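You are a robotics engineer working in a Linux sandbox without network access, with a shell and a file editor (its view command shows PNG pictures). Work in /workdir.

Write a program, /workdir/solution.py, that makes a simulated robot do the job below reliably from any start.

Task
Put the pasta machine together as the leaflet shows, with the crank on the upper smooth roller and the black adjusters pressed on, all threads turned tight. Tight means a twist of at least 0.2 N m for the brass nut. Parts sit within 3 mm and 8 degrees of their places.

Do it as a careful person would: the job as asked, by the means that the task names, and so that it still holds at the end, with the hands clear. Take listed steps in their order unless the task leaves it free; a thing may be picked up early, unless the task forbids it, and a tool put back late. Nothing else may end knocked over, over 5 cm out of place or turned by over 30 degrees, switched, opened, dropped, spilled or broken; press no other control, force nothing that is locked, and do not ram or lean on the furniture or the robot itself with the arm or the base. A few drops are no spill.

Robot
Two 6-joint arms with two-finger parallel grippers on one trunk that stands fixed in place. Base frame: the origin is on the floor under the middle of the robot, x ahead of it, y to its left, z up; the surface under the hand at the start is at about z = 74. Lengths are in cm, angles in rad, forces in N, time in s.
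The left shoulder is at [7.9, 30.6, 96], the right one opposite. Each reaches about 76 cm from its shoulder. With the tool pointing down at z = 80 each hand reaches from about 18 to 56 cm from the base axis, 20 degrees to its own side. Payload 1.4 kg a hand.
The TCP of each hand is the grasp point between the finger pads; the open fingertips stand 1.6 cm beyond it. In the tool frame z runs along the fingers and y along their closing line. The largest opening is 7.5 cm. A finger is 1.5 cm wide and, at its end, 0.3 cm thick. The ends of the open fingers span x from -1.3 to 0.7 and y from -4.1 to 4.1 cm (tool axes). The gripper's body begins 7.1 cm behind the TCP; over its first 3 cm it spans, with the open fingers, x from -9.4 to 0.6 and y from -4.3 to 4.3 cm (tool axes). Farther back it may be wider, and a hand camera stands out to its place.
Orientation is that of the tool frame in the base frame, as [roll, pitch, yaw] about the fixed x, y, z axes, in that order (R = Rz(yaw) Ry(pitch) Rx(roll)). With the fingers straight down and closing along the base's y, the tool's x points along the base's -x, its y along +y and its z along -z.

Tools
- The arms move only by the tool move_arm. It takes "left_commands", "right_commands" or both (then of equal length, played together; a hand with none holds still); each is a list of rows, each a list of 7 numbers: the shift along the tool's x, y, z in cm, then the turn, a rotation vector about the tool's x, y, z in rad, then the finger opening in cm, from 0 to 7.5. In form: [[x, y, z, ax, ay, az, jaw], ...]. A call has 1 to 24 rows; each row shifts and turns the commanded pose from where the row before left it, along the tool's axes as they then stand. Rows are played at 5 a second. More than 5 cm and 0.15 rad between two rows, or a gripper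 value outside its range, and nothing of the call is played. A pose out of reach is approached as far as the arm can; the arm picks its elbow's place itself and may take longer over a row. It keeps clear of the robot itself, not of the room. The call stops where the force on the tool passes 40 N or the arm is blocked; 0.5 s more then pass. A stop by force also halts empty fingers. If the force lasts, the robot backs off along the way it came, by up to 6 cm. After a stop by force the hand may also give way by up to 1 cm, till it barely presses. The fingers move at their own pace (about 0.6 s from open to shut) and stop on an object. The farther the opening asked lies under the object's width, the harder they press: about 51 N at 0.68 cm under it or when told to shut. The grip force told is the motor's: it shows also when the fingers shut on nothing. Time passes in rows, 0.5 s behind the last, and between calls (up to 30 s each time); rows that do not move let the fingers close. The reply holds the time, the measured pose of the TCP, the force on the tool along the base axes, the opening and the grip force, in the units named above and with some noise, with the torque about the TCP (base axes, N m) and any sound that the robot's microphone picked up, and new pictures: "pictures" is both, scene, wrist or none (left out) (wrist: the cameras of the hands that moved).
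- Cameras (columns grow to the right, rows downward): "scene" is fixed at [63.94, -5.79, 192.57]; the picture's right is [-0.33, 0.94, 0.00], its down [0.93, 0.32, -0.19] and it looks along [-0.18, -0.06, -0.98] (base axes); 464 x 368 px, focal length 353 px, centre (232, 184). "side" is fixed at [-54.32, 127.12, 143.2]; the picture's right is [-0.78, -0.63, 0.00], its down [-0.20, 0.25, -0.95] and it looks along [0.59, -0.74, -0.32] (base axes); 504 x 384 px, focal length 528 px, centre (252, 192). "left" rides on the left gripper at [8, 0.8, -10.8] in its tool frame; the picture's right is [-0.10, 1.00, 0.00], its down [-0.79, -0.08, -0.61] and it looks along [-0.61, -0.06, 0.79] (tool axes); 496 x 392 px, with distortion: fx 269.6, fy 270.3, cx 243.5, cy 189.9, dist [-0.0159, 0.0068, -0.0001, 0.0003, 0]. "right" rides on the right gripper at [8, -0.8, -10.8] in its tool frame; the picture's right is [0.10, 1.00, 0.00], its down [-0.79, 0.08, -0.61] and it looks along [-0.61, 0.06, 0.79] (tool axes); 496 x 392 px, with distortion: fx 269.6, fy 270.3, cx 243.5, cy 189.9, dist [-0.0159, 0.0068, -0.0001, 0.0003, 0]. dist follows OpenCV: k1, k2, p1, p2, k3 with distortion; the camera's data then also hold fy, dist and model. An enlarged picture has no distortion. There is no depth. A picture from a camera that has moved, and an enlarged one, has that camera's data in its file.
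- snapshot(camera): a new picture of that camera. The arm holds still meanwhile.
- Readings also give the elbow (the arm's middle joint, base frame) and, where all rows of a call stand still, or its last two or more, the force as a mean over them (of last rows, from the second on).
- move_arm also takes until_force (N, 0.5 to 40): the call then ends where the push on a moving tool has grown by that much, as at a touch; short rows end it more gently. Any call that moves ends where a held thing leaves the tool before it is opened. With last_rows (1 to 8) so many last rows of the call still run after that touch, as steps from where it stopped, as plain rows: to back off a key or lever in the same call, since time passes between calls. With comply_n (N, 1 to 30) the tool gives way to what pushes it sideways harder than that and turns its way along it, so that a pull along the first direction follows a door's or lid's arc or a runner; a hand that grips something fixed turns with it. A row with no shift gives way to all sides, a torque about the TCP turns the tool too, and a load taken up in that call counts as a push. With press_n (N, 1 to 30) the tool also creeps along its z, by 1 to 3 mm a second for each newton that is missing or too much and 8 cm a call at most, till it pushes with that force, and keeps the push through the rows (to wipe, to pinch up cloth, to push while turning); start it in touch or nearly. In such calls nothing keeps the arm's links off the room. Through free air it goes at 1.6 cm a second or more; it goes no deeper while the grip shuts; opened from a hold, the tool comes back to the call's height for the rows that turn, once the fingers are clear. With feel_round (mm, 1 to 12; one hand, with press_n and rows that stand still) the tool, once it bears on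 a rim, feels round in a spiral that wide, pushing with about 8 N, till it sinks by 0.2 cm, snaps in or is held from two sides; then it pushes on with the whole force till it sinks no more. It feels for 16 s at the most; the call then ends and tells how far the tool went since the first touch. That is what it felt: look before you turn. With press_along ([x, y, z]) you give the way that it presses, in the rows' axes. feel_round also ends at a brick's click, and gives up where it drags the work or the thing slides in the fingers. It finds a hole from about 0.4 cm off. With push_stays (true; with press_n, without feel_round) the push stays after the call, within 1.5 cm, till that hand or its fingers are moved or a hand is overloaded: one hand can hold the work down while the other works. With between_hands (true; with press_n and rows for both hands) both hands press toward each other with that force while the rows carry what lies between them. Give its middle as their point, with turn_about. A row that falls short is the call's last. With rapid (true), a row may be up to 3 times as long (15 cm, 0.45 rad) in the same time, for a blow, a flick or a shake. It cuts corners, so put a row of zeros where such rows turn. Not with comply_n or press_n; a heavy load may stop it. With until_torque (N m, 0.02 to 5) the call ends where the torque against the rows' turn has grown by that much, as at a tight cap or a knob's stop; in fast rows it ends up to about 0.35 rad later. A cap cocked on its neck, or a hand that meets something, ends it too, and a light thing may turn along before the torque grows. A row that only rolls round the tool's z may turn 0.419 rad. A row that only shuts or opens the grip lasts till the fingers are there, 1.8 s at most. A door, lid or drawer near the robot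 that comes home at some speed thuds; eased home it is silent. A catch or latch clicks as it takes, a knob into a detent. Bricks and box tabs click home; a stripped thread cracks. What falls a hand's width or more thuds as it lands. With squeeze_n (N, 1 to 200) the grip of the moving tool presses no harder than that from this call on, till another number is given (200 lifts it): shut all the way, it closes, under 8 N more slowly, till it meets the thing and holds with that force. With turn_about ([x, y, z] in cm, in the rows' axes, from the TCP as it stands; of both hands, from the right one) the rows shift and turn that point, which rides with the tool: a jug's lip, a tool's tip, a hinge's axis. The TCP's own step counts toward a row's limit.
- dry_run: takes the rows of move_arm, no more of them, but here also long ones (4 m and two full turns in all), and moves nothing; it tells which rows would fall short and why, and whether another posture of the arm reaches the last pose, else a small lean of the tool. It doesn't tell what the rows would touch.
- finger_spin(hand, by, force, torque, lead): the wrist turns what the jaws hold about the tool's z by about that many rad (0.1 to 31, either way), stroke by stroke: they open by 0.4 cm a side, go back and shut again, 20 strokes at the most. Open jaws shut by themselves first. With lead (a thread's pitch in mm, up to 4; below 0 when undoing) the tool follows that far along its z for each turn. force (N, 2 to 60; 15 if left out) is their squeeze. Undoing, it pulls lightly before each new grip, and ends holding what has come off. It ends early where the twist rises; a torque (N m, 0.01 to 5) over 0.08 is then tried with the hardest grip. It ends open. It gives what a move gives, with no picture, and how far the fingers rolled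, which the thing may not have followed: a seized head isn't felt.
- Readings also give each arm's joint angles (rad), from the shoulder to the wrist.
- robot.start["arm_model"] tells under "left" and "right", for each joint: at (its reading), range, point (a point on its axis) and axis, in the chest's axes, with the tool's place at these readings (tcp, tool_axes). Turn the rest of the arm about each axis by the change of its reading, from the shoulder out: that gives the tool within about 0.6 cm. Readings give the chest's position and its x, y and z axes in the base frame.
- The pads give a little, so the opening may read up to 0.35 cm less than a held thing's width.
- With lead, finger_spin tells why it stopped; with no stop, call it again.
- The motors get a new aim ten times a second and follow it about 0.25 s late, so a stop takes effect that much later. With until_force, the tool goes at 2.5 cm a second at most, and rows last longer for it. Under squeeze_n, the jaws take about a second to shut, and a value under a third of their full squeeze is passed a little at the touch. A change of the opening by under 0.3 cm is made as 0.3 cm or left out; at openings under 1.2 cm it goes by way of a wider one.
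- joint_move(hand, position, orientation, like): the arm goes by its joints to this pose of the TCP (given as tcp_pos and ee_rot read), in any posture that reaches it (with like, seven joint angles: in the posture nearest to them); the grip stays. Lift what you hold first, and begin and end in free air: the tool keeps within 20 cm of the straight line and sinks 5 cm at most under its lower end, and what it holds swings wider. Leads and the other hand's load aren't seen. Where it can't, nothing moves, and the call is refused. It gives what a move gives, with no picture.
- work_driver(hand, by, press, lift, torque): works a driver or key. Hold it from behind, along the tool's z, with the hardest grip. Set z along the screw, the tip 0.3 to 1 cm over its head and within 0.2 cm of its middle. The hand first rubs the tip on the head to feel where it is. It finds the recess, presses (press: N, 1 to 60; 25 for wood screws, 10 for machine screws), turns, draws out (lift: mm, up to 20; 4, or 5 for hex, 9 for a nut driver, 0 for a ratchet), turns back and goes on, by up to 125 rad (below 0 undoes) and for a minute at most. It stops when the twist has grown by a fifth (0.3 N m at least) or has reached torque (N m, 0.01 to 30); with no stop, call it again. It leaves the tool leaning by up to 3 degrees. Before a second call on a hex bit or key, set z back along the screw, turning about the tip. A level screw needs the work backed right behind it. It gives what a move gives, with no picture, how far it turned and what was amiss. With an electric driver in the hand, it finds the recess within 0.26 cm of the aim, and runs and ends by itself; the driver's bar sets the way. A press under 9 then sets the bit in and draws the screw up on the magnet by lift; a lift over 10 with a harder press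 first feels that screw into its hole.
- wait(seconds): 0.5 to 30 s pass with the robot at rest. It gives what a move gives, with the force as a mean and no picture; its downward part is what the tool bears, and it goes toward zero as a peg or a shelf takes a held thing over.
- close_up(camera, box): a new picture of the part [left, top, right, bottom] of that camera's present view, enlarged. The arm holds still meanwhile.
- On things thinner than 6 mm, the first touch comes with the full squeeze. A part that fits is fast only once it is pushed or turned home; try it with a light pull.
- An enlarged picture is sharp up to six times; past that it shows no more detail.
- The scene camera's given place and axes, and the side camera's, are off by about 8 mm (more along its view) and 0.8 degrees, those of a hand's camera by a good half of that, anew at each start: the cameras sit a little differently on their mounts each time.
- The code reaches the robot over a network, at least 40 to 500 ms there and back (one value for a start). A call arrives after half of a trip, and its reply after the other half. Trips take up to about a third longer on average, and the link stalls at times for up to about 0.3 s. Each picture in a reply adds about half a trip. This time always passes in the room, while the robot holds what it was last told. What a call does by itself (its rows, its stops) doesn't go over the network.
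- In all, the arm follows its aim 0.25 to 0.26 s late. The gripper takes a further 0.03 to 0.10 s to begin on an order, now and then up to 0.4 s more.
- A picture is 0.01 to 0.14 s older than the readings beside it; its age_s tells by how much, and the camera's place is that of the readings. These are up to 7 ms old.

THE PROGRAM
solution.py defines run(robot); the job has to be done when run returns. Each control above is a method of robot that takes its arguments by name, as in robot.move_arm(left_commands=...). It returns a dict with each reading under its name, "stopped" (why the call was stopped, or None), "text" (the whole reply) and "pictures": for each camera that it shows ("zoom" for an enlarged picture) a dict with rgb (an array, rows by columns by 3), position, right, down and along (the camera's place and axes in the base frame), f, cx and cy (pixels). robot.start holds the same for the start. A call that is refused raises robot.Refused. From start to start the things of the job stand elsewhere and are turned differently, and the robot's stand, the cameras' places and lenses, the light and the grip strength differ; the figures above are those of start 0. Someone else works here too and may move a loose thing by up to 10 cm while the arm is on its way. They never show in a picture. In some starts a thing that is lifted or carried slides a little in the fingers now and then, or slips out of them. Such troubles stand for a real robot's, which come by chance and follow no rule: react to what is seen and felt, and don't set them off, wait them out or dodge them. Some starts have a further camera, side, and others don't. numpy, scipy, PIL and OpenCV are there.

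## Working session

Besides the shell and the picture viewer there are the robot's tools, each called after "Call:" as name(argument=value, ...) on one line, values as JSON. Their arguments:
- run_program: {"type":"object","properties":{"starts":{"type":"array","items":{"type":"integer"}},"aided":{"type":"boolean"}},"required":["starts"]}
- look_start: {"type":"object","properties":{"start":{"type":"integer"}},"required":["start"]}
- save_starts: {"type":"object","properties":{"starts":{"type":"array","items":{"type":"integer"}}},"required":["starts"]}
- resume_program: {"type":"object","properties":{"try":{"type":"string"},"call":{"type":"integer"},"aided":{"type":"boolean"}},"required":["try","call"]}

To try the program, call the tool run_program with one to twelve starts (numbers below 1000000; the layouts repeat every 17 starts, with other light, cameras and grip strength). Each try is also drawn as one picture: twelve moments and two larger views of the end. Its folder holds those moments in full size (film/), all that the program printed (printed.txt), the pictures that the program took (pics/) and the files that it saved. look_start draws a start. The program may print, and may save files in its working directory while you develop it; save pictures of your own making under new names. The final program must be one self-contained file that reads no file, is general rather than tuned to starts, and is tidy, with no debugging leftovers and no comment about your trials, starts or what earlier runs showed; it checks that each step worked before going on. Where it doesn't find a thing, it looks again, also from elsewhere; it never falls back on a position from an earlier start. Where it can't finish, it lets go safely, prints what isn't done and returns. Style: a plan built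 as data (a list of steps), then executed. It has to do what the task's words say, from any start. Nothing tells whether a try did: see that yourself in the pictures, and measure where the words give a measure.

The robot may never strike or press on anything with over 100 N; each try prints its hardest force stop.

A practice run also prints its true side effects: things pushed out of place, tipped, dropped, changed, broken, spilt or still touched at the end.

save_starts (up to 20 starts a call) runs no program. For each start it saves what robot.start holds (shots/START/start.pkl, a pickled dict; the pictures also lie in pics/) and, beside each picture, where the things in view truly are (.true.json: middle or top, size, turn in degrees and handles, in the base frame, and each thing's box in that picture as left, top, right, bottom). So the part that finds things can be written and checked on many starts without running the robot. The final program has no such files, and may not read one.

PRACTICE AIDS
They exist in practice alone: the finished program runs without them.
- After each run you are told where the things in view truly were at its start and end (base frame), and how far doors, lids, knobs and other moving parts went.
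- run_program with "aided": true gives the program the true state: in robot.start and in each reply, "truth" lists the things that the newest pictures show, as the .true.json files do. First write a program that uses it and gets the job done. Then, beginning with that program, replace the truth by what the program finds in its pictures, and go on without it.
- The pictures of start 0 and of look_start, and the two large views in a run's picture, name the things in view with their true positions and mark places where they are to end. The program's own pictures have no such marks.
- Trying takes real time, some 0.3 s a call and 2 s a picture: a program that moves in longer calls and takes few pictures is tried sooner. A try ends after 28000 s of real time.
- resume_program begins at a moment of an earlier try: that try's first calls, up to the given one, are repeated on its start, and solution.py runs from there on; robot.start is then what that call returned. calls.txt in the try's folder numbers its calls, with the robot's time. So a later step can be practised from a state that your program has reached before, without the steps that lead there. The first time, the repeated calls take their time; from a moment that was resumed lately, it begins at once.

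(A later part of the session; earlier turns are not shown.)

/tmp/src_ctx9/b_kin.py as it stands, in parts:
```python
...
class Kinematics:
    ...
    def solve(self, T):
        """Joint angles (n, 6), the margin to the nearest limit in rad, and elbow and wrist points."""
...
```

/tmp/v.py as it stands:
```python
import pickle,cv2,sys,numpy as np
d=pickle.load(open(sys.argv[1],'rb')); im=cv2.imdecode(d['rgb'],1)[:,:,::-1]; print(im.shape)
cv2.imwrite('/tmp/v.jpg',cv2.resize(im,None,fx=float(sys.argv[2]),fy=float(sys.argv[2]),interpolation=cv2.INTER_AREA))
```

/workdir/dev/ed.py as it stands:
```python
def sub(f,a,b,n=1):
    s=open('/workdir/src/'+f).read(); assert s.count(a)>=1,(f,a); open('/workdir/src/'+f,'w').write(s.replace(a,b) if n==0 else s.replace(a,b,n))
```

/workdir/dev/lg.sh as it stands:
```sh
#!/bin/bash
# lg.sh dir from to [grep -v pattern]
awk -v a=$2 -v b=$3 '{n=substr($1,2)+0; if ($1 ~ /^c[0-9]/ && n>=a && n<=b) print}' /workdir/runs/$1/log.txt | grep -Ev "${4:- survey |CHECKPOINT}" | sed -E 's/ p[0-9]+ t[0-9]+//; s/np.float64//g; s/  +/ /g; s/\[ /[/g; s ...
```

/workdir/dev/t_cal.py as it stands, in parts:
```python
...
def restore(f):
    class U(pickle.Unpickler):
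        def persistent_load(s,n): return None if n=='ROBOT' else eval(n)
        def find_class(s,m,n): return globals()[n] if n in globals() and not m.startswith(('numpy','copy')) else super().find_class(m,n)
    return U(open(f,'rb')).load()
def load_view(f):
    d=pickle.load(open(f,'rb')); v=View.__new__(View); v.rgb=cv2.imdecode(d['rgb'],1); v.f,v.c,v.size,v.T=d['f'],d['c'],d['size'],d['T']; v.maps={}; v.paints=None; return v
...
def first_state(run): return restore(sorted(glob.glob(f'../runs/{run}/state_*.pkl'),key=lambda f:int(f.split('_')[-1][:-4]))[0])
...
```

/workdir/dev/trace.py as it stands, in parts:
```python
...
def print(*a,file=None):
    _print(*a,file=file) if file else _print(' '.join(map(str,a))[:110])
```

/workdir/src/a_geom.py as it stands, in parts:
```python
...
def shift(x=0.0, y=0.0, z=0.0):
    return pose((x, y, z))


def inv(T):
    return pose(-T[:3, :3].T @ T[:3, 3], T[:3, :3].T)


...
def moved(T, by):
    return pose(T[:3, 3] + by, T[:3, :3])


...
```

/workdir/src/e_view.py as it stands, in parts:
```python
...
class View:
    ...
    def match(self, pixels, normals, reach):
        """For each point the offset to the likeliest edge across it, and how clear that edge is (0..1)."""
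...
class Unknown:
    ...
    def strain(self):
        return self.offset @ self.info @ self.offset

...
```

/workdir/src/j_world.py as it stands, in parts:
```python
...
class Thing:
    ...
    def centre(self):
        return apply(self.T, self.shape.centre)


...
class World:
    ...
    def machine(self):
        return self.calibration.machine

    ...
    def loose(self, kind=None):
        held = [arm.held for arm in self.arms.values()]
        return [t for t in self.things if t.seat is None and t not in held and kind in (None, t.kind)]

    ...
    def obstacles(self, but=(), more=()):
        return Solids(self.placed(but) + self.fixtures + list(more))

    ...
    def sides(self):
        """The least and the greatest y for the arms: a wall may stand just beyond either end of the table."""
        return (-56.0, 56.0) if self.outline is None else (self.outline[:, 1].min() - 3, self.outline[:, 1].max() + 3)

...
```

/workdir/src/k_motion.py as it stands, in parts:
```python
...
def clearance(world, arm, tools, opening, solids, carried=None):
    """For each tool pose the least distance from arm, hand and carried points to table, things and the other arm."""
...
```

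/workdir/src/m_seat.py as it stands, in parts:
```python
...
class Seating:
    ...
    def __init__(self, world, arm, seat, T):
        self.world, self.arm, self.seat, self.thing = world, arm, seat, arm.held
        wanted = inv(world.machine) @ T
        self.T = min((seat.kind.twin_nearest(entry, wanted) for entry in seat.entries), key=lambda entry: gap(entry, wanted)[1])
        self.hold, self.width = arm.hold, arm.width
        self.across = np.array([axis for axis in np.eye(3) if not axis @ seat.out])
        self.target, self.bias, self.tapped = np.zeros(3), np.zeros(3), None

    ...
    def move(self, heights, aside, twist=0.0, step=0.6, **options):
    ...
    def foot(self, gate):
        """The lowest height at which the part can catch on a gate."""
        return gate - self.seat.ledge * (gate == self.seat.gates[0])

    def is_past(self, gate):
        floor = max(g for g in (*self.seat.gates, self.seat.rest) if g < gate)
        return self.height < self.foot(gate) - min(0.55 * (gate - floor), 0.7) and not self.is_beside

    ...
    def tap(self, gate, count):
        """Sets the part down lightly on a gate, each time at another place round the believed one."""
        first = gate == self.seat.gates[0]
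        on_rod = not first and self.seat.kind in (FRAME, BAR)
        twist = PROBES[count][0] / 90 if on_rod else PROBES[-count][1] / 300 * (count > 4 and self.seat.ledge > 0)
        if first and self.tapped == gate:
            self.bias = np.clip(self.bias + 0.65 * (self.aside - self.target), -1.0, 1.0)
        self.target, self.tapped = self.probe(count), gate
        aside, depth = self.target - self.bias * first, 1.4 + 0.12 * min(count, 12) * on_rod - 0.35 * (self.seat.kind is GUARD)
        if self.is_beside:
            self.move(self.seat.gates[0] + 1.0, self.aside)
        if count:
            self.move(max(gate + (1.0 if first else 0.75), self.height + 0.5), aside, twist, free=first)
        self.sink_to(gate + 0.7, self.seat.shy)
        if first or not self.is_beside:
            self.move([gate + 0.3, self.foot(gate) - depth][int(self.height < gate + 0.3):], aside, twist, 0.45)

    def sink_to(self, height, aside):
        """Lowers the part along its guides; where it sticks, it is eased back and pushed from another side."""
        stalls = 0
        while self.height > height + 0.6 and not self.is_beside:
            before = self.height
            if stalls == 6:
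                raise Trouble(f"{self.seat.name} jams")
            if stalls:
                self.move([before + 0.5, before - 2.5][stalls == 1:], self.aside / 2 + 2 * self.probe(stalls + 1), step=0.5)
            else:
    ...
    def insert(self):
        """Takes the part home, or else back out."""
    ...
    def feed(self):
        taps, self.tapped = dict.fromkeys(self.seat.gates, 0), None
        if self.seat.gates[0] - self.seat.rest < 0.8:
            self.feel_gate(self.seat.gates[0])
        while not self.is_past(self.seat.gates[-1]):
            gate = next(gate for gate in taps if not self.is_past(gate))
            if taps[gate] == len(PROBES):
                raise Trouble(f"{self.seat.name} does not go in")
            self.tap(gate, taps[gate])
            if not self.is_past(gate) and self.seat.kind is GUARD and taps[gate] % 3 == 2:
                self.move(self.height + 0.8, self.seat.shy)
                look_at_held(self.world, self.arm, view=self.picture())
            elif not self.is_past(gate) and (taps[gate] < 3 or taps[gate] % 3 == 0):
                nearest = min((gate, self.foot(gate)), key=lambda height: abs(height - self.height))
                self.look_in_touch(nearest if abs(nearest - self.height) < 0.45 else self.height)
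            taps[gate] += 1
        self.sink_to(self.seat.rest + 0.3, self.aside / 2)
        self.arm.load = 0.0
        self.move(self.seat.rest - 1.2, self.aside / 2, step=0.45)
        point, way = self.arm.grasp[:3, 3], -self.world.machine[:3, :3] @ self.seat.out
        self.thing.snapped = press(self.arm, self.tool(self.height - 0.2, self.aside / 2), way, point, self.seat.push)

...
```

```bash
cd /workdir; cat > dev/t_tp.py <<'E'
import sys,re
kind=sys.argv[1]
for run in sys.argv[2:]:
    goal=''; print(run); out=[]
    for l in open('/workdir/runs/'+run+'/log.txt'):
        w=l.split()
        if len(w)<4 or not re.match(r'c\d',w[0]): continue
        if w[3]=='STEP': goal=' '.join(w[4:])
        if kind in goal and goal.startswith('fit'):
            if w[3]=='move' and w[4].startswith('['):
                v=re.findall(r'-?\d+\.?\d*',l.split('->')[1]); c=re.findall(r'-?\d+\.?\d*',l.split('move')[1].split(']')[0])
                out.append('%s:%s(%s,%s,%s|%s)'%(w[0][1:],c[-1],v[0],v[1],v[2],v[8]))
            if w[3] in('TROUBLE','measure','pick'): out.append(w[3])
    print(' '.join(out).replace('0.','.'))
E
python3 dev/t_tp.py "frame at the guard" 046_start81 046_start77 048_start88 044_start67 048_start89 048_start93 046_start78; python3 dev/t_tp.py "frame at the crank" 047_start80
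```

```text
046_start81
pick 219:11.03(-.36,.38,12.16|-1.9) 220:1.6(-.49,.55,12.|2.4) 227:1.6(-.01,.19,11.42|-1.7) 231:1.6(-.17,-.02,11.91|-.8) 236:1.6(-.11,.,11.2|-2.4) 240:-.78(-.36,-.12,.82|4.4) 243:-.9(-.57,.43,.84|3.3) 246:-1.02(-.35,.53,.88|4.5) 249:-1.14(-.34,.56,.92|3.4) 252:-1.26(-.37,.46,.95|5.9) 254:-1.38(-.37,.46,.96|4.4) 256:-1.5(-.35,.57,.96|7.6) 259:-1.62(-.41,.55,.98|6.2) 261:-1.74(-.43,.54,.93|6.9) 263:-1.86(-.35,.66,.93|7.8) 266:-1.98(-.33,.53,1.05|6.9) 268:-2.1(-.34,.56,1.04|8.8) 270:-2.22(-.29,.63,1.08|7.5) 273:-2.22(-.38,.32,1.08|8.4) 275:-2.22(-.26,.69,1.72|11.5) 278:-2.22(-.37,.64,1.73|9.2) 282:-2.22(-.24,.42,1.8|13.3) 285:-2.22(-.11,.72,1.82|1.3) 288:-.27(-.27,.26,1.83|5.0) 289:-2.22(-.29,.49,1.82|11.3) 292:-2.22(-.33,.38,1.83|11.8) 296:-.26(-.32,.32,1.84|6.6) 297:-2.22(-.25,.78,1.83|8.9) 300:1.6(-.6,.11,13.01|6.4) 302:1.6(.86,-1.,11.08|-1.6) 306:1.6(-.14,.41,11.13|-1.7) 312:-2.22(-.31,.54,1.77|13.7) 315:-2.22(-.17,.53,1.83|13.7) 318:-.38(-.36,.32,1.81|9.2) 319:-2.22(-.4,.66,1.8|1.7) 321:-2.22(-.23,.54,1.79|12.6) 325:-2.22(-.14,.82,1.8|1.1) 328:1.6(-.98,-.27,13.|4.5) 331:1.6(.84,-.85,11.14|-2.1) 334:1.6(-.13,.5,11.52|-1.2) 338:1.6(-.26,.24,11.75|-.8) 340:1.6(.66,-.51,11.69|4.0) 344:1.6(-.32,.18,11.36|-1.6) 348:1.6(.66,-.7,11.68|4.0) 352:1.6(-.31,.27,1.65|-1.3) 357:-2.22(-.53,.41,.9|1.0) 359:-2.22(-.34,.29,.92|1.8) 362:-2.22(-.82,-.07,1.18|1.8) 365:1.6(-.69,-.27,11.6|-1.2) 369:1.6(.91,-.48,11.06|-2.3) 374:1.6(-.63,.03,11.08|-.8) 381:1.6(1.,-.66,11.01|-2.6) 387:1.6(-.62,.32,1.91|-1.3) 396:-.48(-.6,.3,1.97|7.1) 397:-.53(-.64,.16,2.|8.8) 398:-.5(-.64,.15,1.98|9.4) 399:-.52(-.66,.18,2.|7.9) 400:-.5(-.54,.18,1.96|1.9) TROUBLE pick 426:1.6(-.07,.16,1.87|-1.7) 431:-.78(-.31,.04,1.01|6.0) 434:-.9(-.21,.13,.94|6.1) 437:-1.02(-.4,.32,1.05|4.3) 440:-1.14(-.48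,.28,1.08|8.6) 444:-1.26(-.48,.37,1.07|3.8) 446:-1.38(-.56,.29,1.06|7.7) 448:-1.5(-.52,.31,1.05|8.1) 451:-1.62(-.53,.34,1.11|6.4) 453:-1.74(-.49,.23,1.07|7.6) 455:-1.86(-.45,.16,1.09|9.4) 458:-1.98(-.54,.17,1.09|8.6) 460:-2.1(-.49,.19,1.1|8.6) 462:-2.22(-.46,.29,1.09|1.6) 465:-2.22(-.54,.27,1.17|9.0) 467:-2.22(-.47,.17,1.2|11.0) 469:-2.22(-.54,.2,1.22|8.8) 472:-2.22(-.33,.51,.98|8.5) 474:-2.22(-.25,.62,1.13|9.0) 476:-2.22(-.28,.03,1.11|9.3) 479:-2.22(-.29,.14,1.12|11.1) 481:-2.22(-.22,.25,1.13|8.7) 483:-2.22(-.3,.12,1.08|1.1) 486:-2.22(-.18,.15,1.15|9.9) 488:-2.22(-.2,-.02,1.16|1.6) 490:-2.22(-.19,-.12,1.14|11.6) 493:-2.22(-.18,-.08,1.1|9.5) 495:-2.22(-.28,-.12,1.09|1.1) 497:-2.22(-.11,.03,1.1|11.3) 501:-.41(-.13,-.05,1.16|3.6) 502:-2.22(-.17,.13,1.18|1.0) 504:-2.22(-.17,-.09,.24|9.6) measure
046_start77
pick 178:1.6(.11,.51,11.51|-1.6) 183:1.6(-.28,.2,12.36|3.3) 187:1.6(-.33,.,12.31|5.3) 192:1.6(-.3,.16,12.32|3.0) 196:1.6(-.18,.05,12.36|3.4) 198:1.6(-.23,.24,12.35|5.6) 200:1.6(-.06,.01,12.32|3.8) 204:1.6(.02,-.21,12.34|2.7) 206:1.6(.09,.01,12.34|3.1) 208:1.6(-.19,.04,12.34|4.5) 212:1.6(-.02,-.23,12.35|4.0) 214:1.6(.73,-.05,12.33|9.1) 216:1.6(-.37,-.03,12.32|5.0) 220:1.6(-.,.5,11.78|-1.3) 222:1.6(-.32,.03,12.37|4.9) 224:1.6(-.07,-.39,12.36|3.5) 228:1.6(-.04,.2,12.39|4.3) 230:1.6(-.25,.15,12.38|4.0) 232:1.6(1.09,-1.01,1.9|-2.7) 238:1.6(.07,.56,1.71|-1.8) 242:-.78(-.22,.58,.26|3.5) measure
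048_start88
pick 180:1.6(-.94,1.04,12.25|6.7) 185:1.6(.94,-.97,1.87|-2.2) 191:1.6(-.05,.3,11.31|-1.6) 195:1.6(-.42,-.1,12.07|4.2) 199:1.6(-.05,.32,11.82|-1.1) 201:1.6(-.28,-.18,12.07|5.7) 203:1.6(-.17,.31,11.76|-1.0) 207:1.6(.26,-.35,12.06|2.5) 209:1.6(.4,-.36,12.02|8.1) 211:1.6(-.05,.36,11.28|-1.2) 217:-.3(-.28,.58,.89|2.9) 218:-.78(-.32,.67,.9|5.5) 221:-.9(-.22,.23,1.03|6.6) 224:-1.02(-.3,.12,1.07|6.3) 227:-1.14(-.23,.13,1.03|5.9) 230:-1.26(-.27,.22,1.17|5.4) 232:-1.38(-.32,.17,.26|4.8) measure
044_start67
TROUBLE TROUBLE TROUBLE TROUBLE TROUBLE TROUBLE TROUBLE TROUBLE
048_start89
pick 194:1.6(-1.01,.27,11.52|-.6) 200:1.6(.17,.55,11.83|-1.4) 204:1.6(.02,.46,11.66|-.9) 208:1.6(-.11,-.17,12.39|4.0) 212:1.6(-.38,-.28,12.41|4.7) 214:1.6(.18,.6,12.12|.1) 216:1.6(-.21,-.06,12.39|6.6) 220:1.6(.15,-.27,12.36|5.4) 222:1.6(.25,-.04,12.35|1.4) 224:1.6(-.43,.08,12.4|5.6) 228:1.6(.02,-.49,12.37|2.6) 230:1.6(.11,.54,12.03|-2.3) 232:1.6(-.26,-.12,12.39|5.5) 236:1.6(.49,.03,12.35|3.7) 238:1.6(-.32,.08,12.35|5.6) 240:1.6(.21,-.07,12.33|4.7) 244:1.6(-.14,-.18,12.37|5.4) 246:1.6(.05,.55,12.17|-.5) 248:1.6(-.21,-.44,12.37|5.8) 252:1.6(.23,.55,12.15|-1.2) 254:1.6(-.38,-.54,12.37|5.5) 256:1.6(.33,.23,12.37|4.4) 260:1.6(-.24,.3,12.35|6.4) 262:1.6(.33,-.66,12.35|3.2) 264:1.6(1.16,-.3,1.53|-1.8) 270:1.6(-1.11,-.02,11.3|-1.9) 274:1.6(1.15,-.65,1.7|-1.4) 278:1.6(-.8,1.04,12.35|7.8) 283:1.6(-.44,-.23,12.38|7.0) 285:1.6(.13,.59,11.69|-.9) 287:1.6(-.12,-.08,12.35|7.5) 291:1.6(.28,-.03,12.33|5.8) TROUBLE 300:1.6(-.73,.65,12.28|5.4) 305:1.6(-.,.37,12.25|4.3) 310:1.6(-.08,-.02,12.28|4.6) 314:1.6(-.2,.25,12.21|8.1) 318:1.6(.19,.65,11.74|-1.0) 320:1.6(-.14,-.6,12.18|5.1) 322:1.6(.22,.71,11.57|-2.0) 326:1.6(-.24,-.45,12.23|6.5) 328:1.6(-.23,.13,12.22|5.9) 331:1.6(.01,.16,12.22|5.6) 335:1.6(.12,-.27,12.21|6.6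) 337:1.6(-.12,.09,12.2|5.7) 339:1.6(-.03,-.31,12.22|3.8) 343:1.6(-.17,.18,12.22|5.0) 345:1.6(.24,.63,11.58|-1.7) 347:1.6(-.02,-.84,12.21|4.0) 351:1.6(.26,.34,12.17|2.9) 353:1.6(-.49,-.14,12.18|5.7) 355:1.6(-.13,-.3,12.18|6.4) 359:1.6(.15,.55,11.5|-1.7) 361:1.6(-.35,-.29,12.23|6.3) 363:1.6(1.22,-.48,1.99|-1.3) 369:1.6(-.32,.41,12.2|.1) 371:1.6(-.18,-.16,12.23|2.7) 373:1.6(.1,.48,11.31|-1.7) 377:1.6(-.35,-.09,12.2|4.2) 379:1.6(.05,.04,12.17|4.7) 381:1.6(.16,.55,11.37|-2.0) 385:1.6(-.53,-.9,12.22|4.7) 388:1.6(1.39,-.42,1.81|-1.8) 392:1.6(-.78,.35,12.26|4.4) 397:1.6(.11,-.51,12.22|3.0) TROUBLE pick pick TROUBLE TROUBLE pick 524:1.6(.04,-.02,11.09|4.4) 531:5.27(.06,.03,7.75|3.1) 532:5.25(.03,-.67,5.95|3.8) 535:-.78(.02,-.71,1.28|11.4) 540:1.6(-.49,.82,12.57|8.1) 545:1.6(-.3,.48,12.6|7.7) 549:1.6(.1,-.58,1.64|-1.6) 558:1.6(.07,-.81,1.41|-2.2) 561:1.6(.13,.49,12.26|5.5) 563:1.6(-.42,.5,12.26|5.4) 568:1.6(.06,-.47,11.28|-1.7) 574:-1.02(-.01,-.54,.09|3.9) measure
048_start93
pick 135:1.6(-.13,.46,11.78|-2.5) 139:1.6(-.1,.31,1.74|-2.6) 145:1.09(-.19,.62,2.31|-2.3) 147:-.26(-.28,.56,1.09|2.3) 148:-.78(-.35,.51,1.07|4.6) 151:-.9(-.31,.36,1.16|3.8) 154:-1.02(-.34,.32,1.14|3.5) 157:-1.14(-.3,.26,.25|2.7) measure
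046_start78
pick 212:1.6(-.13,.16,12.15|2.1) 217:1.6(.11,.49,11.05|-1.5) 223:-.02(-.11,.5,.88|1.7) 224:-.78(-.12,.57,.88|1.6) 227:-.9(-.23,.34,1.02|4.5) 230:-1.02(-.15,.6,.98|5.2) 233:-1.14(-.24,.33,.99|6.7) 236:-1.26(-.13,.43,.26|3.2) measure
047_start80
pick 188:1.6(-.07,-.3,11.78|-1.1) 193:1.6(-.06,-.07,11.52|-2.4) 198:1.6(.69,-.06,12.2|2.4) 202:1.6(-.05,-.29,11.59|-1.8) 206:1.6(.2,.11,11.98|4.4) 208:1.6(-.08,-.28,11.67|-1.8) 210:1.6(-.,.52,11.97|1.9) 214:1.6(-.16,-.25,1.93|-2.5) 218:4.97(-.08,-.35,7.42|7.3) 219:4.92(-.1,-.29,7.57|13.1) 220:5.07(-.13,-.3,5.47|-2.0) 223:2.58(-.06,-.3,5.08|8.6) 224:2.58(-.11,-.28,5.13|9.9) 225:2.63(-.04,-.29,5.3|11.2) 226:2.8(-.15,-.28,4.59|8.7) 228:2.14(-.06,-.28,4.59|9.5) 229:2.09(-.06,-.12,4.67|9.4) 230:2.17(-.05,-.2,4.66|12.5) 231:2.16(-.12,-.16,3.72|9.8) 233:1.2(-.05,-.15,3.74|12.7) 234:1.24(-.01,-.12,4.2|13.8) 235:1.7(.01,-.17,3.93|9.8) 238:1.18(-.01,-.16,3.65|9.6) 239:1.15(-.03,-.12,3.99|9.8) 240:1.49(-.12,-.12,1.27|-2.4) 241:-.78(-.04,-.1,1.23|6.7) 244:-.9(-.01,-.11,1.37|1.7) 247:-1.02(-.07,-.04,1.47|9.9) 250:-1.14(.04,-.03,1.06|7.5) 253:-1.26(-.08,-.01,1.32|9.9) 256:-1.38(-.02,.02,.85|1.2) 258:-1.5(-.03,.07,.86|8.3) 261:-1.62(-.13,.,.7|9.9) 263:-1.74(.1,.09,.75|9.8) 265:-1.86(.01,.07,1.27|13.9) 268:-1.98(-.09,.05,-.16|8.9) measure
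```

```bash
cd /workdir; bash dev/lg.sh 048_start89 1262 1295 | cut -c1-220; grep -n "" runs/048_start89/calls.txt | sed -n 1280,1288p | cut -c1-400; ls runs/048_start89 | head -60 | tr '\n' ' '
```

```text
c1263 put adjuster [.01 -0. -.05]
c1269 rivals [((.63), (1.0), .0, 0), ((.77), (1.0), .0, 0), ((.57), (.82), .0, 0), ((.21), (.26), .0, 1), ((.12), (.0), .0, 2)]
c1269 thing adjuster score .77 [-.18 .44 .04] turn 4.6 [40.83 -43.06 75.13]
c1269 pick right adjuster off .51 4.6 room .53 margin .80
c1276 held adjuster support .81 seen 89 [-0. -.01 .04] [.03 .2 -.01] width 2.25
c1279 held adjuster support .72 seen 89 [-0. 0. -0.] [-0. .04 .01] width 2.25
c1281 put adjuster [.09 .12 .1]
c1284 TEXT ['the right forearm leant on something, up to 9 N'] None
c1285 TEXT ['the right forearm leant on something, up to 7 N'] None
c1287 rivals [((.79), (.73), .0, 1)]
c1287 thing adjuster score .89 [.34 .48 .05] turn 1.8 [42.9 -39.92 75.7]
c1287 pick right adjuster off .63 1.8 room 1.44 margin .84
c1294 held adjuster support .78 seen 145 [.07 -0. .05] [.18 -.98 0.] width 2.29
1280:1280 2599.4 s move_arm
1281:1281 2601.6 s move_arm
1282:1282 2602.7 s move_arm
1283:1283 2604.0 s move_arm
1284:1284 2606.2 s move_arm
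1285:1285 2611.9 s move_arm
1286:1286 2614.9 s move_arm
1287:1287 2615.1 s close_up
1288:1288 2617.4 s move_arm
calls.txt film film.png log.txt ov pics printed.txt rec.pkl solution.py state_1010.pkl state_1043.pkl state_110.pkl state_1174.pkl state_1211.pkl state_1250.pkl state_1310.pkl state_1330.pkl state_1342.pkl state_1344.pkl state_157.pkl state_16.pkl state_179.pkl state_44.pkl state_579.pkl state_601.pkl state_618.pkl state_654.pkl state_693.pkl state_710.pkl state_762.pkl state_781.pkl state_803.pkl state_821.pkl state_860.pkl state_887.pkl view_144.pkl view_16.pkl view_425.pkl view_470.pkl view_499.pkl view_741.pkl 
```

```bash
cd /workdir/dev; cat > /tmp/q.py <<'E'
import sys; sys.path.insert(0,'/workdir/dev')
from t_cal import *
w=restore('../runs/048_start89/state_1250.pkl'); arm=w.arms['right']
print(w.sides, w.outline.min(0), w.outline.max(0))
for c in ('1269_adjuster','1279_held','1287_adjuster'):
    v=load_view(f'../runs/048_start89/ov/{c}.pkl'); tool=v.T@inv(arm.mount)
    for T in (tool, moved(tool,(0,0,-2.5)), moved(tool,(0,0,-2.5))@shift(z=-4.5)):
        print(c,T[:3,3],T[:3,2],arm.kin.solve(T)[2][0].round(1).tolist(), clearance(w,arm,T,3.5,w.obstacles(w.loose())))
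print([(t.kind.name,t.centre.round(1).tolist()) for t in w.loose()], w.machine[:3,3])
E
python3 /tmp/q.py; python3 /tmp/v.py ../runs/048_start89/view_741.pkl 0.6; ls ../runs/048_start89/film
```

```text
(np.float32(-58.40401), np.float32(70.12564)) [ 24.332 -55.404] [94.949 67.126]
1269_adjuster [ 36.623 -45.997  79.204] [ 0.615  0.348 -0.708] [[15.1, -38.0, 120.4], [27.3, -48.7, 101.1], [29.1, -50.2, 94.1]] [2.95]
1269_adjuster [ 36.623 -45.997  76.704] [ 0.615  0.348 -0.708] [[16.6, -39.3, 119.4], [27.3, -48.7, 98.6], [29.1, -50.2, 91.6]] [1.223]
1269_adjuster [ 33.855 -47.562  79.888] [ 0.615  0.348 -0.708] [[13.7, -38.2, 120.7], [25.2, -50.5, 102.0], [26.3, -51.8, 94.8]] [1.493]
1279_held [ 41.88  -40.931  80.036] [ 0.539  0.454 -0.709] [[19.4, -41.1, 117.5], [29.6, -49.7, 96.0], [30.5, -50.5, 88.7]] [2.95]
1279_held [ 41.88  -40.931  77.536] [ 0.539  0.454 -0.709] [[20.8, -42.3, 116.0], [29.6, -49.7, 93.5], [30.5, -50.5, 86.2]] [1.304]
1279_held [ 39.453 -42.975  80.727] [ 0.539  0.454 -0.709] [[17.9, -42.1, 117.8], [27.7, -52.1, 96.8], [28.1, -52.5, 89.4]] [1.273]
1287_adjuster [ 42.567 -40.076  81.336] [ 0.01   0.013 -1.   ] [[22.8, -32.8, 117.7], [44.5, -36.5, 105.4], [44.6, -36.5, 98.0]] [2.95]
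1287_adjuster [ 42.567 -40.076  78.836] [ 0.01   0.013 -1.   ] [[23.9, -33.0, 116.9], [44.5, -36.5, 102.9], [44.6, -36.5, 95.5]] [2.95]
1287_adjuster [ 42.524 -40.132  83.336] [ 0.01   0.013 -1.   ] [[22.0, -32.7, 118.2], [44.5, -36.5, 107.4], [44.6, -36.5, 100.0]] [2.95]
[('crank', [44.0, -27.0, 74.9]), ('adjuster', [40.3, -11.4, 75.1]), ('roller rack', [41.0, 38.2, 75.4]), ('frame rack', [60.0, -23.6, 74.7]), ('bar rack', [33.1, -20.4, 74.5])] [39.015  3.409 73.931]
(1313, 1656, 3)
00_0s.png
01_60s.png
02_145s.png
03_246s.png
04_466s.png
05_715s.png
06_957s.png
07_1126s.png
08_1534s.png
09_1894s.png
10_2456s.png
11_2716s.png
```

View /workdir/runs/048_start89/film.png

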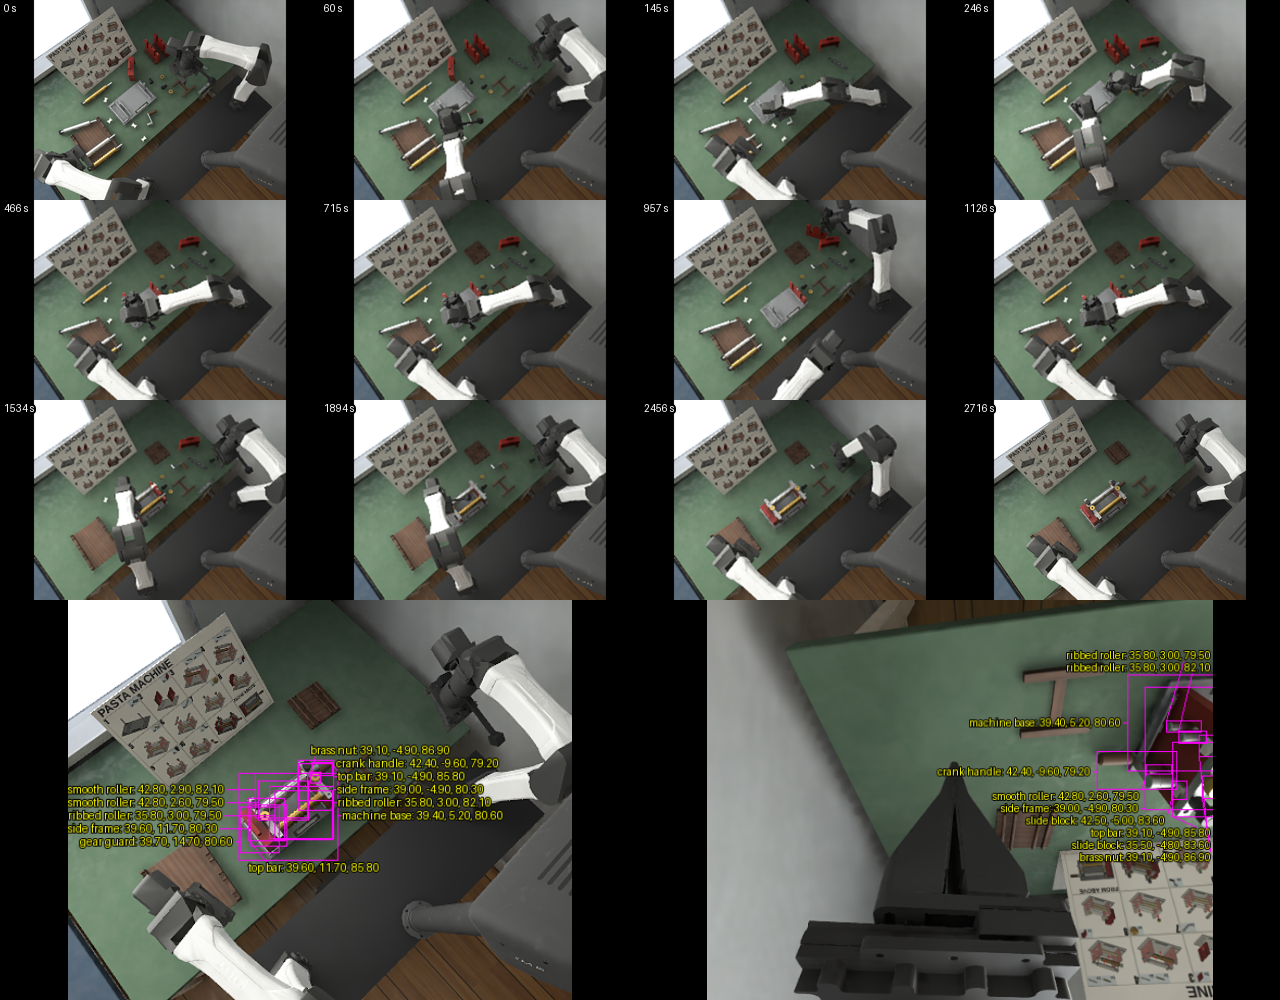

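```bash
cd /workdir/dev; cat > /tmp/q.py <<'E'
import sys; sys.path.insert(0,'/workdir/dev')
from t_cal import *
import glob
for r in sorted(glob.glob('../runs/04[4-8]_*')):
    try: w=first_state(r.split('/')[-1])
    except Exception as e: continue
    o=cv2.approxPolyDP(w.outline,0.8,True)[:,0]
    out=[]
    for a,b in zip(o,np.roll(o,-1,0)):
        d=b-a; L=np.linalg.norm(d)
        if L>12: out.append('(%.0f,%.0f>%.0f,%.0f|%.0f)'%(*a,*b,(np.degrees(np.arctan2(d[1],d[0]))+45)%90-45))
    print(r[-11:],' '.join(out))
E
python3 /tmp/q.py; grep -l "leant" ../runs/04*/log.txt; grep -h "leant" ../runs/04*/log.txt | cut -c1-120 | head -30
```

```text
044_start64 (80,62>98,36|34) (98,36>89,-22|-8) (89,-22>56,-59|-42) (56,-59>35,-59|0) (35,-59>35,61|0) (35,61>80,62|1)
044_start65 (31,-57>31,58|0) (32,63>91,63|0) (101,61>98,-57|-1) (98,-57>31,-57|1)
044_start66 (98,54>98,9|0) (98,9>79,-58|-16) (79,-58>28,-57|-1) (28,-57>30,63|-1) (30,63>77,63|0) (77,63>98,54|-23)
044_start67 (32,-54>33,67|-1) (33,67>81,67|0) (81,67>101,62|-14) (101,62>100,-54|-1) (100,-54>32,-54|0)
044_start68 (28,-68>28,50|-0) (28,50>59,51|1) (59,51>97,34|-23) (97,34>98,-50|1) (98,-50>85,-71|-31) (85,-71>29,-71|0)
044_start69 (30,-49>29,49|0) (29,49>30,72|-2) (30,72>99,73|1) (99,73>99,-48|0) (99,-48>30,-49|0)
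045_start70 (23,-61>23,41|-0) (23,41>73,58|19) (73,58>91,26|29) (91,26>92,-43|1) (92,-43>37,-62|19) (37,-62>23,-61|-3)
045_start71 (33,-51>32,51|1) (32,51>58,70|36) (58,70>75,70|1) (75,70>102,45|-42) (102,45>101,-45|-0) (92,-51>33,-51|-0)
045_start72 (25,-53>23,63|1) (23,63>91,64|1) (91,64>92,-52|0) (92,-52>25,-53|1)
045_start73 (31,-68>30,54|0) (30,54>83,54|1) (83,54>100,43|-34) (100,43>101,-41|1) (101,-41>75,-68|-44) (75,-68>31,-68|-1)
045_start74 (93,-53>27,-53|0) (27,-53>27,65|-0) (27,65>76,65|-0) (76,65>92,43|35) (92,43>94,-10|3) (94,-10>94,-52|-0)
045_start75 (28,-61>28,37|-0) (28,37>48,58|-43) (48,58>71,58|-0) (71,58>96,39|-35) (96,39>95,-39|-1) (95,-39>74,-62|-43) (74,-62>28,-61|-0)
046_start76 (24,-54>23,51|1) (23,51>34,65|-37) (34,65>55,66|1) (55,66>91,47|-27) (91,47>92,-36|0) (92,-36>79,-54|-37) (79,-54>24,-54|0)
046_start77 (27,-54>28,66|-1) (28,66>96,65|-0) (97,61>97,32|1) (97,32>95,-54|-1) (95,-54>27,-54|-0)
046_start78 (66,67>83,31|26) (83,31>99,-9|21) (99,-9>99,-29|0) (99,-29>63,-56|37) (63,-56>28,-56|-1) (28,-56>28,67|-0) (28,67>66,67|1)
046_start79 (98,-60>30,-62|2) (30,-62>27,59|1) (27,59>95,61|2) (96,51>98,-60|1)
046_start81 (81,-59>46,-60|1) (46,-60>33,-52|-31) (33,-52>33,60|-0) (33,60>79,61|1) (79,61>101,47|-31) (101,47>101,-35|0) (101,-35>81,-59|-40)
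046_start82 (33,-58>34,62|-0) (34,62>102,61|-0) (102,61>101,-59|-1) (101,-59>33,-58|-0)
047_start80 (84,-49>54,-49|0) (54,-49>31,-38|-27) (31,-38>32,71|-1) (32,71>66,70|-0) (66,70>100,54|-27) (100,54>99,-27|-1) (99,-27>84,-49|-35)
047_start83 (77,-56>29,-55|-1) (29,-55>29,66|-0) (29,66>70,66|1) (70,66>99,35|42) (99,35>98,-42|-1) (98,-42>77,-56|34)
047_start84 (95,58>101,4|7) (101,4>102,-18|1) (102,-18>47,-55|33) (47,-55>33,-55|-0) (33,-55>32,66|0) (32,66>91,67|1)
047_start85 (31,46>90,45|-0) (90,45>98,-23|6) (98,-23>97,-73|-1) (97,-73>29,-73|-1) (29,-73>31,46|-1)
047_start86 (84,-48>37,-48|0) (28,-43>29,72|-0) (29,72>73,73|0) (73,73>97,59|-31) (97,59>97,-31|-0) (97,-31>84,-48|-37)
047_start87 (26,-59>23,41|2) (23,41>58,62|32) (60,62>89,30|42) (89,30>94,-35|4) (94,-35>56,-58|32) (56,-58>26,-59|1)
048_start88 (32,-52>32,59|0) (39,68>77,68|0) (77,68>100,55|-29) (100,55>99,-38|-0) (99,-38>88,-52|-38) (88,-52>32,-52|0)
048_start89 (25,-53>24,60|0) (31,67>61,67|1) (61,67>95,47|-31) (95,47>95,-51|-0) (90,-55>26,-55|-1)
048_start90 (27,-66>28,56|-0) (28,56>82,56|0) (82,56>98,45|-35) (98,45>97,-43|-1) (97,-43>74,-67|-44) (74,-67>27,-66|-1)
048_start91 (27,-53>27,66|-0) (29,68>77,68|0) (77,68>97,58|-26) (97,58>96,-32|-0) (96,-32>82,-54|-33) (82,-54>27,-53|-0)
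048_start92 (28,-59>27,56|0) (27,56>86,56|0) (86,56>95,19|14) (95,19>96,-47|1) (96,-47>28,-59|10)
048_start93 (30,68>71,68|-0) (71,68>90,-41|10) (90,-41>52,-54|19) (52,-54>25,-54|-1) (25,-54>24,67|0)
../runs/043_start60/log.txt
../runs/048_start89/log.txt
c285 p83 t607 TEXT ['the right forearm leant on something, up to 5 N'] None
c286 p83 t613 TEXT ['the right forearm leant on something, up to 9 N'] None
c1284 p330 t2606 TEXT ['the right forearm leant on something, up to 9 N'] None
c1285 p330 t2612 TEXT ['the right forearm leant on something, up to 7 N'] None
```

```bash
cd /workdir/dev; python3 - <<'E'
from ed import sub
sub('j_world.py',"self.outline[:, 1].min() - 3, self.outline[:, 1].max() + 3","self.outline[:, 1].min() - 1.5, self.outline[:, 1].max() + 1.5")
sub('m_seat.py',"""            self.move([gate + 0.3, self.foot(gate) - depth][int(self.height < gate + 0.3):], aside, twist, 0.45)

""","""            self.move([gate + 0.3, self.foot(gate) - depth][int(self.height < gate + 0.3):], aside, twist, 0.45)
            self.press_on(gate, twist)

    def press_on(self, gate, twist):
        \"\"\"A part that has sunk lower than it rests on a gate may be entering, held up only by its sideways strain.\"\"\"
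        if not (self.is_past(gate) or self.is_beside):
            self.highest[gate] = max(self.highest[gate], self.height)
            if self.height < self.highest[gate] - (gate - self.foot(gate)) - 0.2:
                self.move(self.height - 1.5, self.aside, twist, 0.45)

""")
sub('m_seat.py',"""        taps, self.tapped = dict.fromkeys(self.seat.gates, 0), None
""","""        taps, self.tapped = dict.fromkeys(self.seat.gates, 0), None
        self.highest = {gate: gate for gate in taps}
""")
sub('m_seat.py',"self.target, self.bias, self.tapped = np.zeros(3), np.zeros(3), None","self.target, self.bias, self.tapped, self.highest = np.zeros(3), np.zeros(3), None, {}")
E
for k in "slide block" "top bar" roller nut guard adjuster crank; do echo "== $k"; python3 t_tp.py "$k" 048_start88 048_start90 048_start93 | cut -c1-1500; done 2>&1 | grep -v "^048" | cut -c1-1300
```

```text
== slide block
pick 329:.7(.15,-.06,1.81|9.0) 332:.7(-.17,.12,2.|11.5) 336:.7(-.01,-.12,2.01|1.5) 339:.7(.2,.3,2.29|14.0) 342:.7(-.13,-.13,.77|1.2) 343:-.3(-.01,-.11,.05|4.9) measure pick 363:.7(.04,.12,2.2|8.3) 366:.7(.4,-.02,1.42|3.7) 367:-.3(.36,.03,1.38|6.8) 370:-.3(.12,.03,.16|4.0) measure pick 389:.7(-.05,-.07,1.13|.4) 390:-.3(-.1,-.07,.39|1.1) measure pick 408:.7(.04,-.02,.93|.5) 409:-.3(.06,.05,.17|2.9) measure
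pick 272:.7(.14,-.23,1.3|2.5) 273:-.3(.06,-.25,1.23|13.9) 276:-.3(.34,.12,1.18|3.9) 279:-.3(.22,.16,1.1|3.3) 282:-.3(.13,.15,1.13|3.4) 285:-.3(-.01,.16,-.11|1.8) measure pick 304:.7(.03,-.05,2.16|12.2) 307:.7(.,-.09,.7|1.3) 308:-.3(.05,-.09,.15|5.0) measure pick 324:.7(.4,.1,2.12|14.4) 327:.7(-.08,.07,2.05|13.0) 330:.7(.01,-.01,1.95|1.0) 333:.7(.02,.15,2.09|13.1) 336:.7(-.04,-.08,1.88|9.8) 338:.7(-.08,-.13,.93|1.6) 339:-.3(.04,-.16,.06|5.7) measure pick 356:.7(-.05,-.1,.76|.9) 357:-.3(-.01,-.16,.19|6.2) measure
pick 253:.7(.04,.16,1.83|1.8) 256:.7(.01,.2,2.08|13.1) 259:.7(-.22,.01,1.94|11.7) 262:.7(-.06,.12,2.18|14.4) 265:.7(.22,.12,1.32|3.1) 266:-.3(.18,.14,1.32|13.9) 269:-.3(.06,.18,.13|3.4) measure pick 287:.7(-.16,.05,1.93|7.8) 290:.7(-.04,.,1.84|9.1) 293:.7(.18,.02,2.02|1.9) 296:.7(-.19,-.07,2.|8.4) 299:.7(-.21,.89,2.22|4.2) 302:.7(-.22,-.21,1.6|1.3) 304:.7(.24,-.18,1.36|5.0) 305:-.3(.07,-.19,1.38|8.9) 308:-.3(-.27,.08,2.09|11.0) 311:.7(-.23,-.07,1.55|1.6) 314:-.3(-.22,.08,2.|16.4) 317:.7(.5,-.13,1.36|4.7) 319:-.3(.01,-.09,.17|3.1) measure pick 337:.7(.04,-.13,.95|.5) 338:-.3(.01,-.07,.08|3.9) measure pick 354:.7(-.12,-.17,1.37|8.9) 355:-.3(-.01,-.26,1.39|12.3) 358:-.3(.05,-.08,1.97|13.8) 361:.7(-.11,-.16,1.98|12.9) 364:.7(.03,.16,.78|-.5) 366:-.3(.08,.03,.01|2.8) measure
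== top bar
pick 430:1.(.05,-.03,1.19|4.1) 431:-.8(.01,-.01,1.22|12.5) 434:-.92(.,-.08,.|6.4) measure pick 449:1.(-.09,.06,1.15|-1.0) 450:-.8(-.1,.08,1.11|12.6) 453:-.92(-.03,.09,-.05|6.0) measure
pick 373:1.(-.27,-.01,2.5|12.0) 376:1.(.04,.09,1.19|.9) 377:-.8(-.11,.03,-.|5.8) measure pick pick 410:1.(-.07,.03,1.19|.8) 411:-.8(-.11,.05,1.18|14.7) 414:-.92(-.05,-.06,-.07|9.3) measure
pick 385:1.(-.07,-.05,1.2|6.7) 386:-.8(.02,-.02,-.02|12.0) measure pick 403:1.(-.04,.05,1.22|-.3) 404:-.8(-.,-.01,-.01|5.5) measure
== roller
pick 251:4.5(.02,-.05,4.72|-2.4) measure pick 269:4.5(-.06,-.1,4.58|-2.5) measure pick pick 295:1.9(-.06,-.04,1.98|-1.1) measure pick 312:1.9(.08,-.,2.11|-1.1) measure
pick pick 180:4.5(.16,.02,5.08|-2.2) measure pick 201:4.5(.05,-.04,4.66|-2.6) measure pick pick 235:1.9(-.1,.04,1.91|-1.5) measure pick 253:1.9(-.15,.01,2.02|-1.8) measure
pick 175:4.5(.04,-.09,4.34|-2.7) measure pick 195:4.5(-.08,-.13,4.79|-1.2) measure pick pick 218:1.9(-.09,.07,2.04|-2.6) measure pick 235:1.9(.08,.14,2.06|-1.9) measure
== nut
pick pick 488:.25(-.25,-.65,1.25|1.0) 492:-.15(-.09,.03,.69|9.8) measure pick 624:.25(.51,-.33,1.35|8.7) 628:-.15(-.01,-.02,.69|6.2) measure
pick 432:.25(.56,-.17,1.45|11.1) 436:-.15(.03,-.1,.73|8.0) measure pick pick 601:.25(-.54,-.13,1.26|11.2) 605:-.15(.01,.07,.69|1.5) measure
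pick pick 440:.25(-.13,-.48,1.26|7.3) 444:-.15(-.02,.04,.69|8.0) measure pick pick 607:.25(.54,-.22,1.27|11.0) 611:-.15(.18,-.1,1.21|1.3) 614:-.15(-.03,-.01,.71|7.8) measure
== guard
pick 180:1.6(-.94,1.04,12.25|6.7) 185:1.6(.94,-.97,1.87|-2.2) 191:1.6(-.05,.3,11.31|-1.6) 195:1.6(-.42,-.1,12.07|4.2) 199:1.6(-.05,.32,11.82|-1.1) 201:1.6(-.28,-.18,12.07|5.7) 203:1.6(-.17,.31,11.76|-1.0) 207:1.6(.26,-.35,12.06|2.5) 209:1.6(.4,-.36,12.02|8.1) 211:1.6(-.05,.36,11.28|-1.2) 217:-.3(-.28,.58,.89|2.9) 218:-.78(-.32,.67,.9|5.5) 221:-.9(-.22,.23,1.03|6.6) 224:-1.02(-.3,.12,1.07|6.3) 227:-1.14(-.23,.13,1.03|5.9) 230:-1.26(-.27,.22,1.17|5.4) 232:-1.38(-.32,.17,.26|4.8) measure pick 329:.7(.15,-.06,1.81|9.0) 332:.7(-.17,.12,2.|11.5) 336:.7(-.01,-.12,2.01|1.5) 339:.7(.2,.3,2.29|14.0) 342:.7(-.13,-.13,.77|1.2) 343:-.3(-.01,-.11,.05|4.9) measure pick 389:.7(-.05,-.07,1.13|.4) 390:-.3(-.1,-.07,.39|1.1) measure pick 430:1.(.05,-.03,1.19|4.1) 431:-.8(.01,-.01,1.22|12.5) 434:-.92(.,-.08,.|6.4) measure pick pick 488:.25(-.25,-.65,1.25|1.0) 492:-.15(-.09,.03,.69|9.8) measure pick pick 781:9.75(-.,.,9.67|-.1) 785:-.43(.15,.04,-.16|1.6) measure pick pick 821:-.4(.04,.01,-.11|6.0) measure
pick 154:1.6(.01,.26,1.89|-1.2) 158:-.78(-.17,.2,.03|5.2) measure pick 272:.7(.14,-.23,1.3|2.5) 273:-.3(.06,-.25,1.23|13.9) 276:-.3(.34,.12,1.18|3.9) 279:-.3(.22,.16,1.1|3.3) 282:-.3(.13,.15,1.13|3.4) 285:-.3(-.01,.16,-.11|1.8) measure pick 324:.7(.4,.1,2.12|14.4) 327:.7(-.08,.07,2.05|13.0) 330:.7(.01,-.01,1.95|1.0) 333:.7(.02,.15,2.09|13.1) 336:.7(-.04,-.08,1.88|9.8) 338:.7(-.08,-.13,.93|1.6) 339:-.3(.04,-.16,.06|5.7) measure pick 373:1.(-.27,-.01,2.5|12.0) 376:1.(.04,.09,1.19|.9) 377:-.8(-.11,.03,-.|5.8) measure pick 432:.25(.56,-.17,1.45|11.1) 436:-.15(.03,-.1,.73|8.0) measure pick pick 761:9.75(-.02,.03,9.62|.6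) 765:-.43(.11,-.01,-.07|6.8) measure pick pick 800:-.4(.01,.04,.06|6.0) measure
pick 135:1.6(-.13,.46,11.78|-2.5) 139:1.6(-.1,.31,1.74|-2.6) 145:1.09(-.19,.62,2.31|-2.3) 147:-.26(-.28,.56,1.09|2.3) 148:-.78(-.35,.51,1.07|4.6) 151:-.9(-.31,.36,1.16|3.8) 154:-1.02(-.34,.32,1.14|3.5) 157:-1.14(-.3,.26,.25|2.7) measure pick 253:.7(.04,.16,1.83|1.8) 256:.7(.01,.2,2.08|13.1) 259:.7(-.22,.01,1.94|11.7) 262:.7(-.06,.12,2.18|14.4) 265:.7(.22,.12,1.32|3.1) 266:-.3(.18,.14,1.32|13.9) 269:-.3(.06,.18,.13|3.4) measure pick 337:.7(.04,-.13,.95|.5) 338:-.3(.01,-.07,.08|3.9) measure pick 385:1.(-.07,-.05,1.2|6.7) 386:-.8(.02,-.02,-.02|12.0) measure pick pick 440:.25(-.13,-.48,1.26|7.3) 444:-.15(-.02,.04,.69|8.0) measure pick pick 782:9.75(-.,.05,9.71|.5) 786:-.43(-.,.05,.48|7.2) 789:-.43(.02,-.05,-.18|2.7) measure pick pick 829:-.4(.1,.,.66|11.1) 832:-.4(.02,-.04,-.09|8.1) measure
== adjuster
pick pick 821:-.4(.04,.01,-.11|6.0) measure pick pick pick pick 874:-.4(-.11,-.04,-.03|4.7) measure
pick pick 800:-.4(.01,.04,.06|6.0) measure pick pick pick 855:-.4(.01,.03,-.01|2.6) measure
pick pick 829:-.4(.1,.,.66|11.1) 832:-.4(.02,-.04,-.09|8.1) measure pick pick 870:-.4(-.03,.01,-.07|5.0) measure
== crank
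pick 155:1.6(.13,.33,1.9|-1.5) 159:-.78(-.03,.36,-.13|3.9) measure pick 363:.7(.04,.12,2.2|8.3) 366:.7(.4,-.02,1.42|3.7) 367:-.3(.36,.03,1.38|6.8) 370:-.3(.12,.03,.16|4.0) measure pick 408:.7(.04,-.02,.93|.5) 409:-.3(.06,.05,.17|2.9) measure pick 449:1.(-.09,.06,1.15|-1.0) 450:-.8(-.1,.08,1.11|12.6) 453:-.92(-.03,.09,-.05|6.0) measure pick 624:.25(.51,-.33,1.35|8.7) 628:-.15(-.01,-.02,.69|6.2) measure pick pick pick pick 874:-.4(-.11,-.04,-.03|4.7) measure pick 895:.7(1.14,.04,.04|-1.3) measure
pick 131:1.6(-.,.19,1.82|-.8) 135:-.78(-.01,.26,-.14|4.9) measure pick 304:.7(.03,-.05,2.16|12.2) 307:.7(.,-.09,.7|1.3) 308:-.3(.05,-.09,.15|5.0) measure pick 356:.7(-.05,-.1,.76|.9) 357:-.3(-.01,-.16,.19|6.2) measure pick pick 410:1.(-.07,.03,1.19|.8) 411:-.8(-.11,.05,1.18|14.7) 414:-.92(-.05,-.06,-.07|9.3) measure pick pick 601:.25(-.54,-.13,1.26|11.2) 605:-.15(.01,.07,.69|1.5) measure pick pick pick 855:-.4(.01,.03,-.01|2.6) measure pick 877:.7(.81,.05,.02|-1.0) measure
pick 110:1.6(.12,-.05,1.81|-1.2) 114:-.78(.11,.05,-.14|3.7) measure pick 287:.7(-.16,.05,1.93|7.8) 290:.7(-.04,.,1.84|9.1) 293:.7(.18,.02,2.02|1.9) 296:.7(-.19,-.07,2.|8.4) 299:.7(-.21,.89,2.22|4.2) 302:.7(-.22,-.21,1.6|1.3) 304:.7(.24,-.18,1.36|5.0) 305:-.3(.07,-.19,1.38|8.9) 308:-.3(-.27,.08,2.09|11.0) 311:.7(-.23,-.07,1.55|1.6) 314:-.3(-.22,.08,2.|16.4) 317:.7(.5,-.13,1.36|4.7) 319:-.3(.01,-.09,.17|3.1) measure pick 354:.7(-.12,-.17,1.37|8.9) 355:-.3(-.01,-.26,1.39|12.3) 358:-.3(.05,-.08,1.97|13.8) 361:.7(-.11,-.16,1.98|12.9) 364:.7(.03,.16,.78|-.5) 366:-.3(.08,.03,.01|2.8) measure pick 403:1.(-.04,.05,1.22|-.3) 404:-.8(-.,-.01,-.01|5.5) measure pick pick 607:.25(.54,-.22,1.27|11.0) 611:-.15(.18,-.1,1.21|1.3) 614:-.15(-.03,-.01,.71|7.8) measure pick pick 870:-.4(-.03,.01,-.07|5.0) measure pick 894:.7(1.14,.12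,.09|-1.5) measure
```

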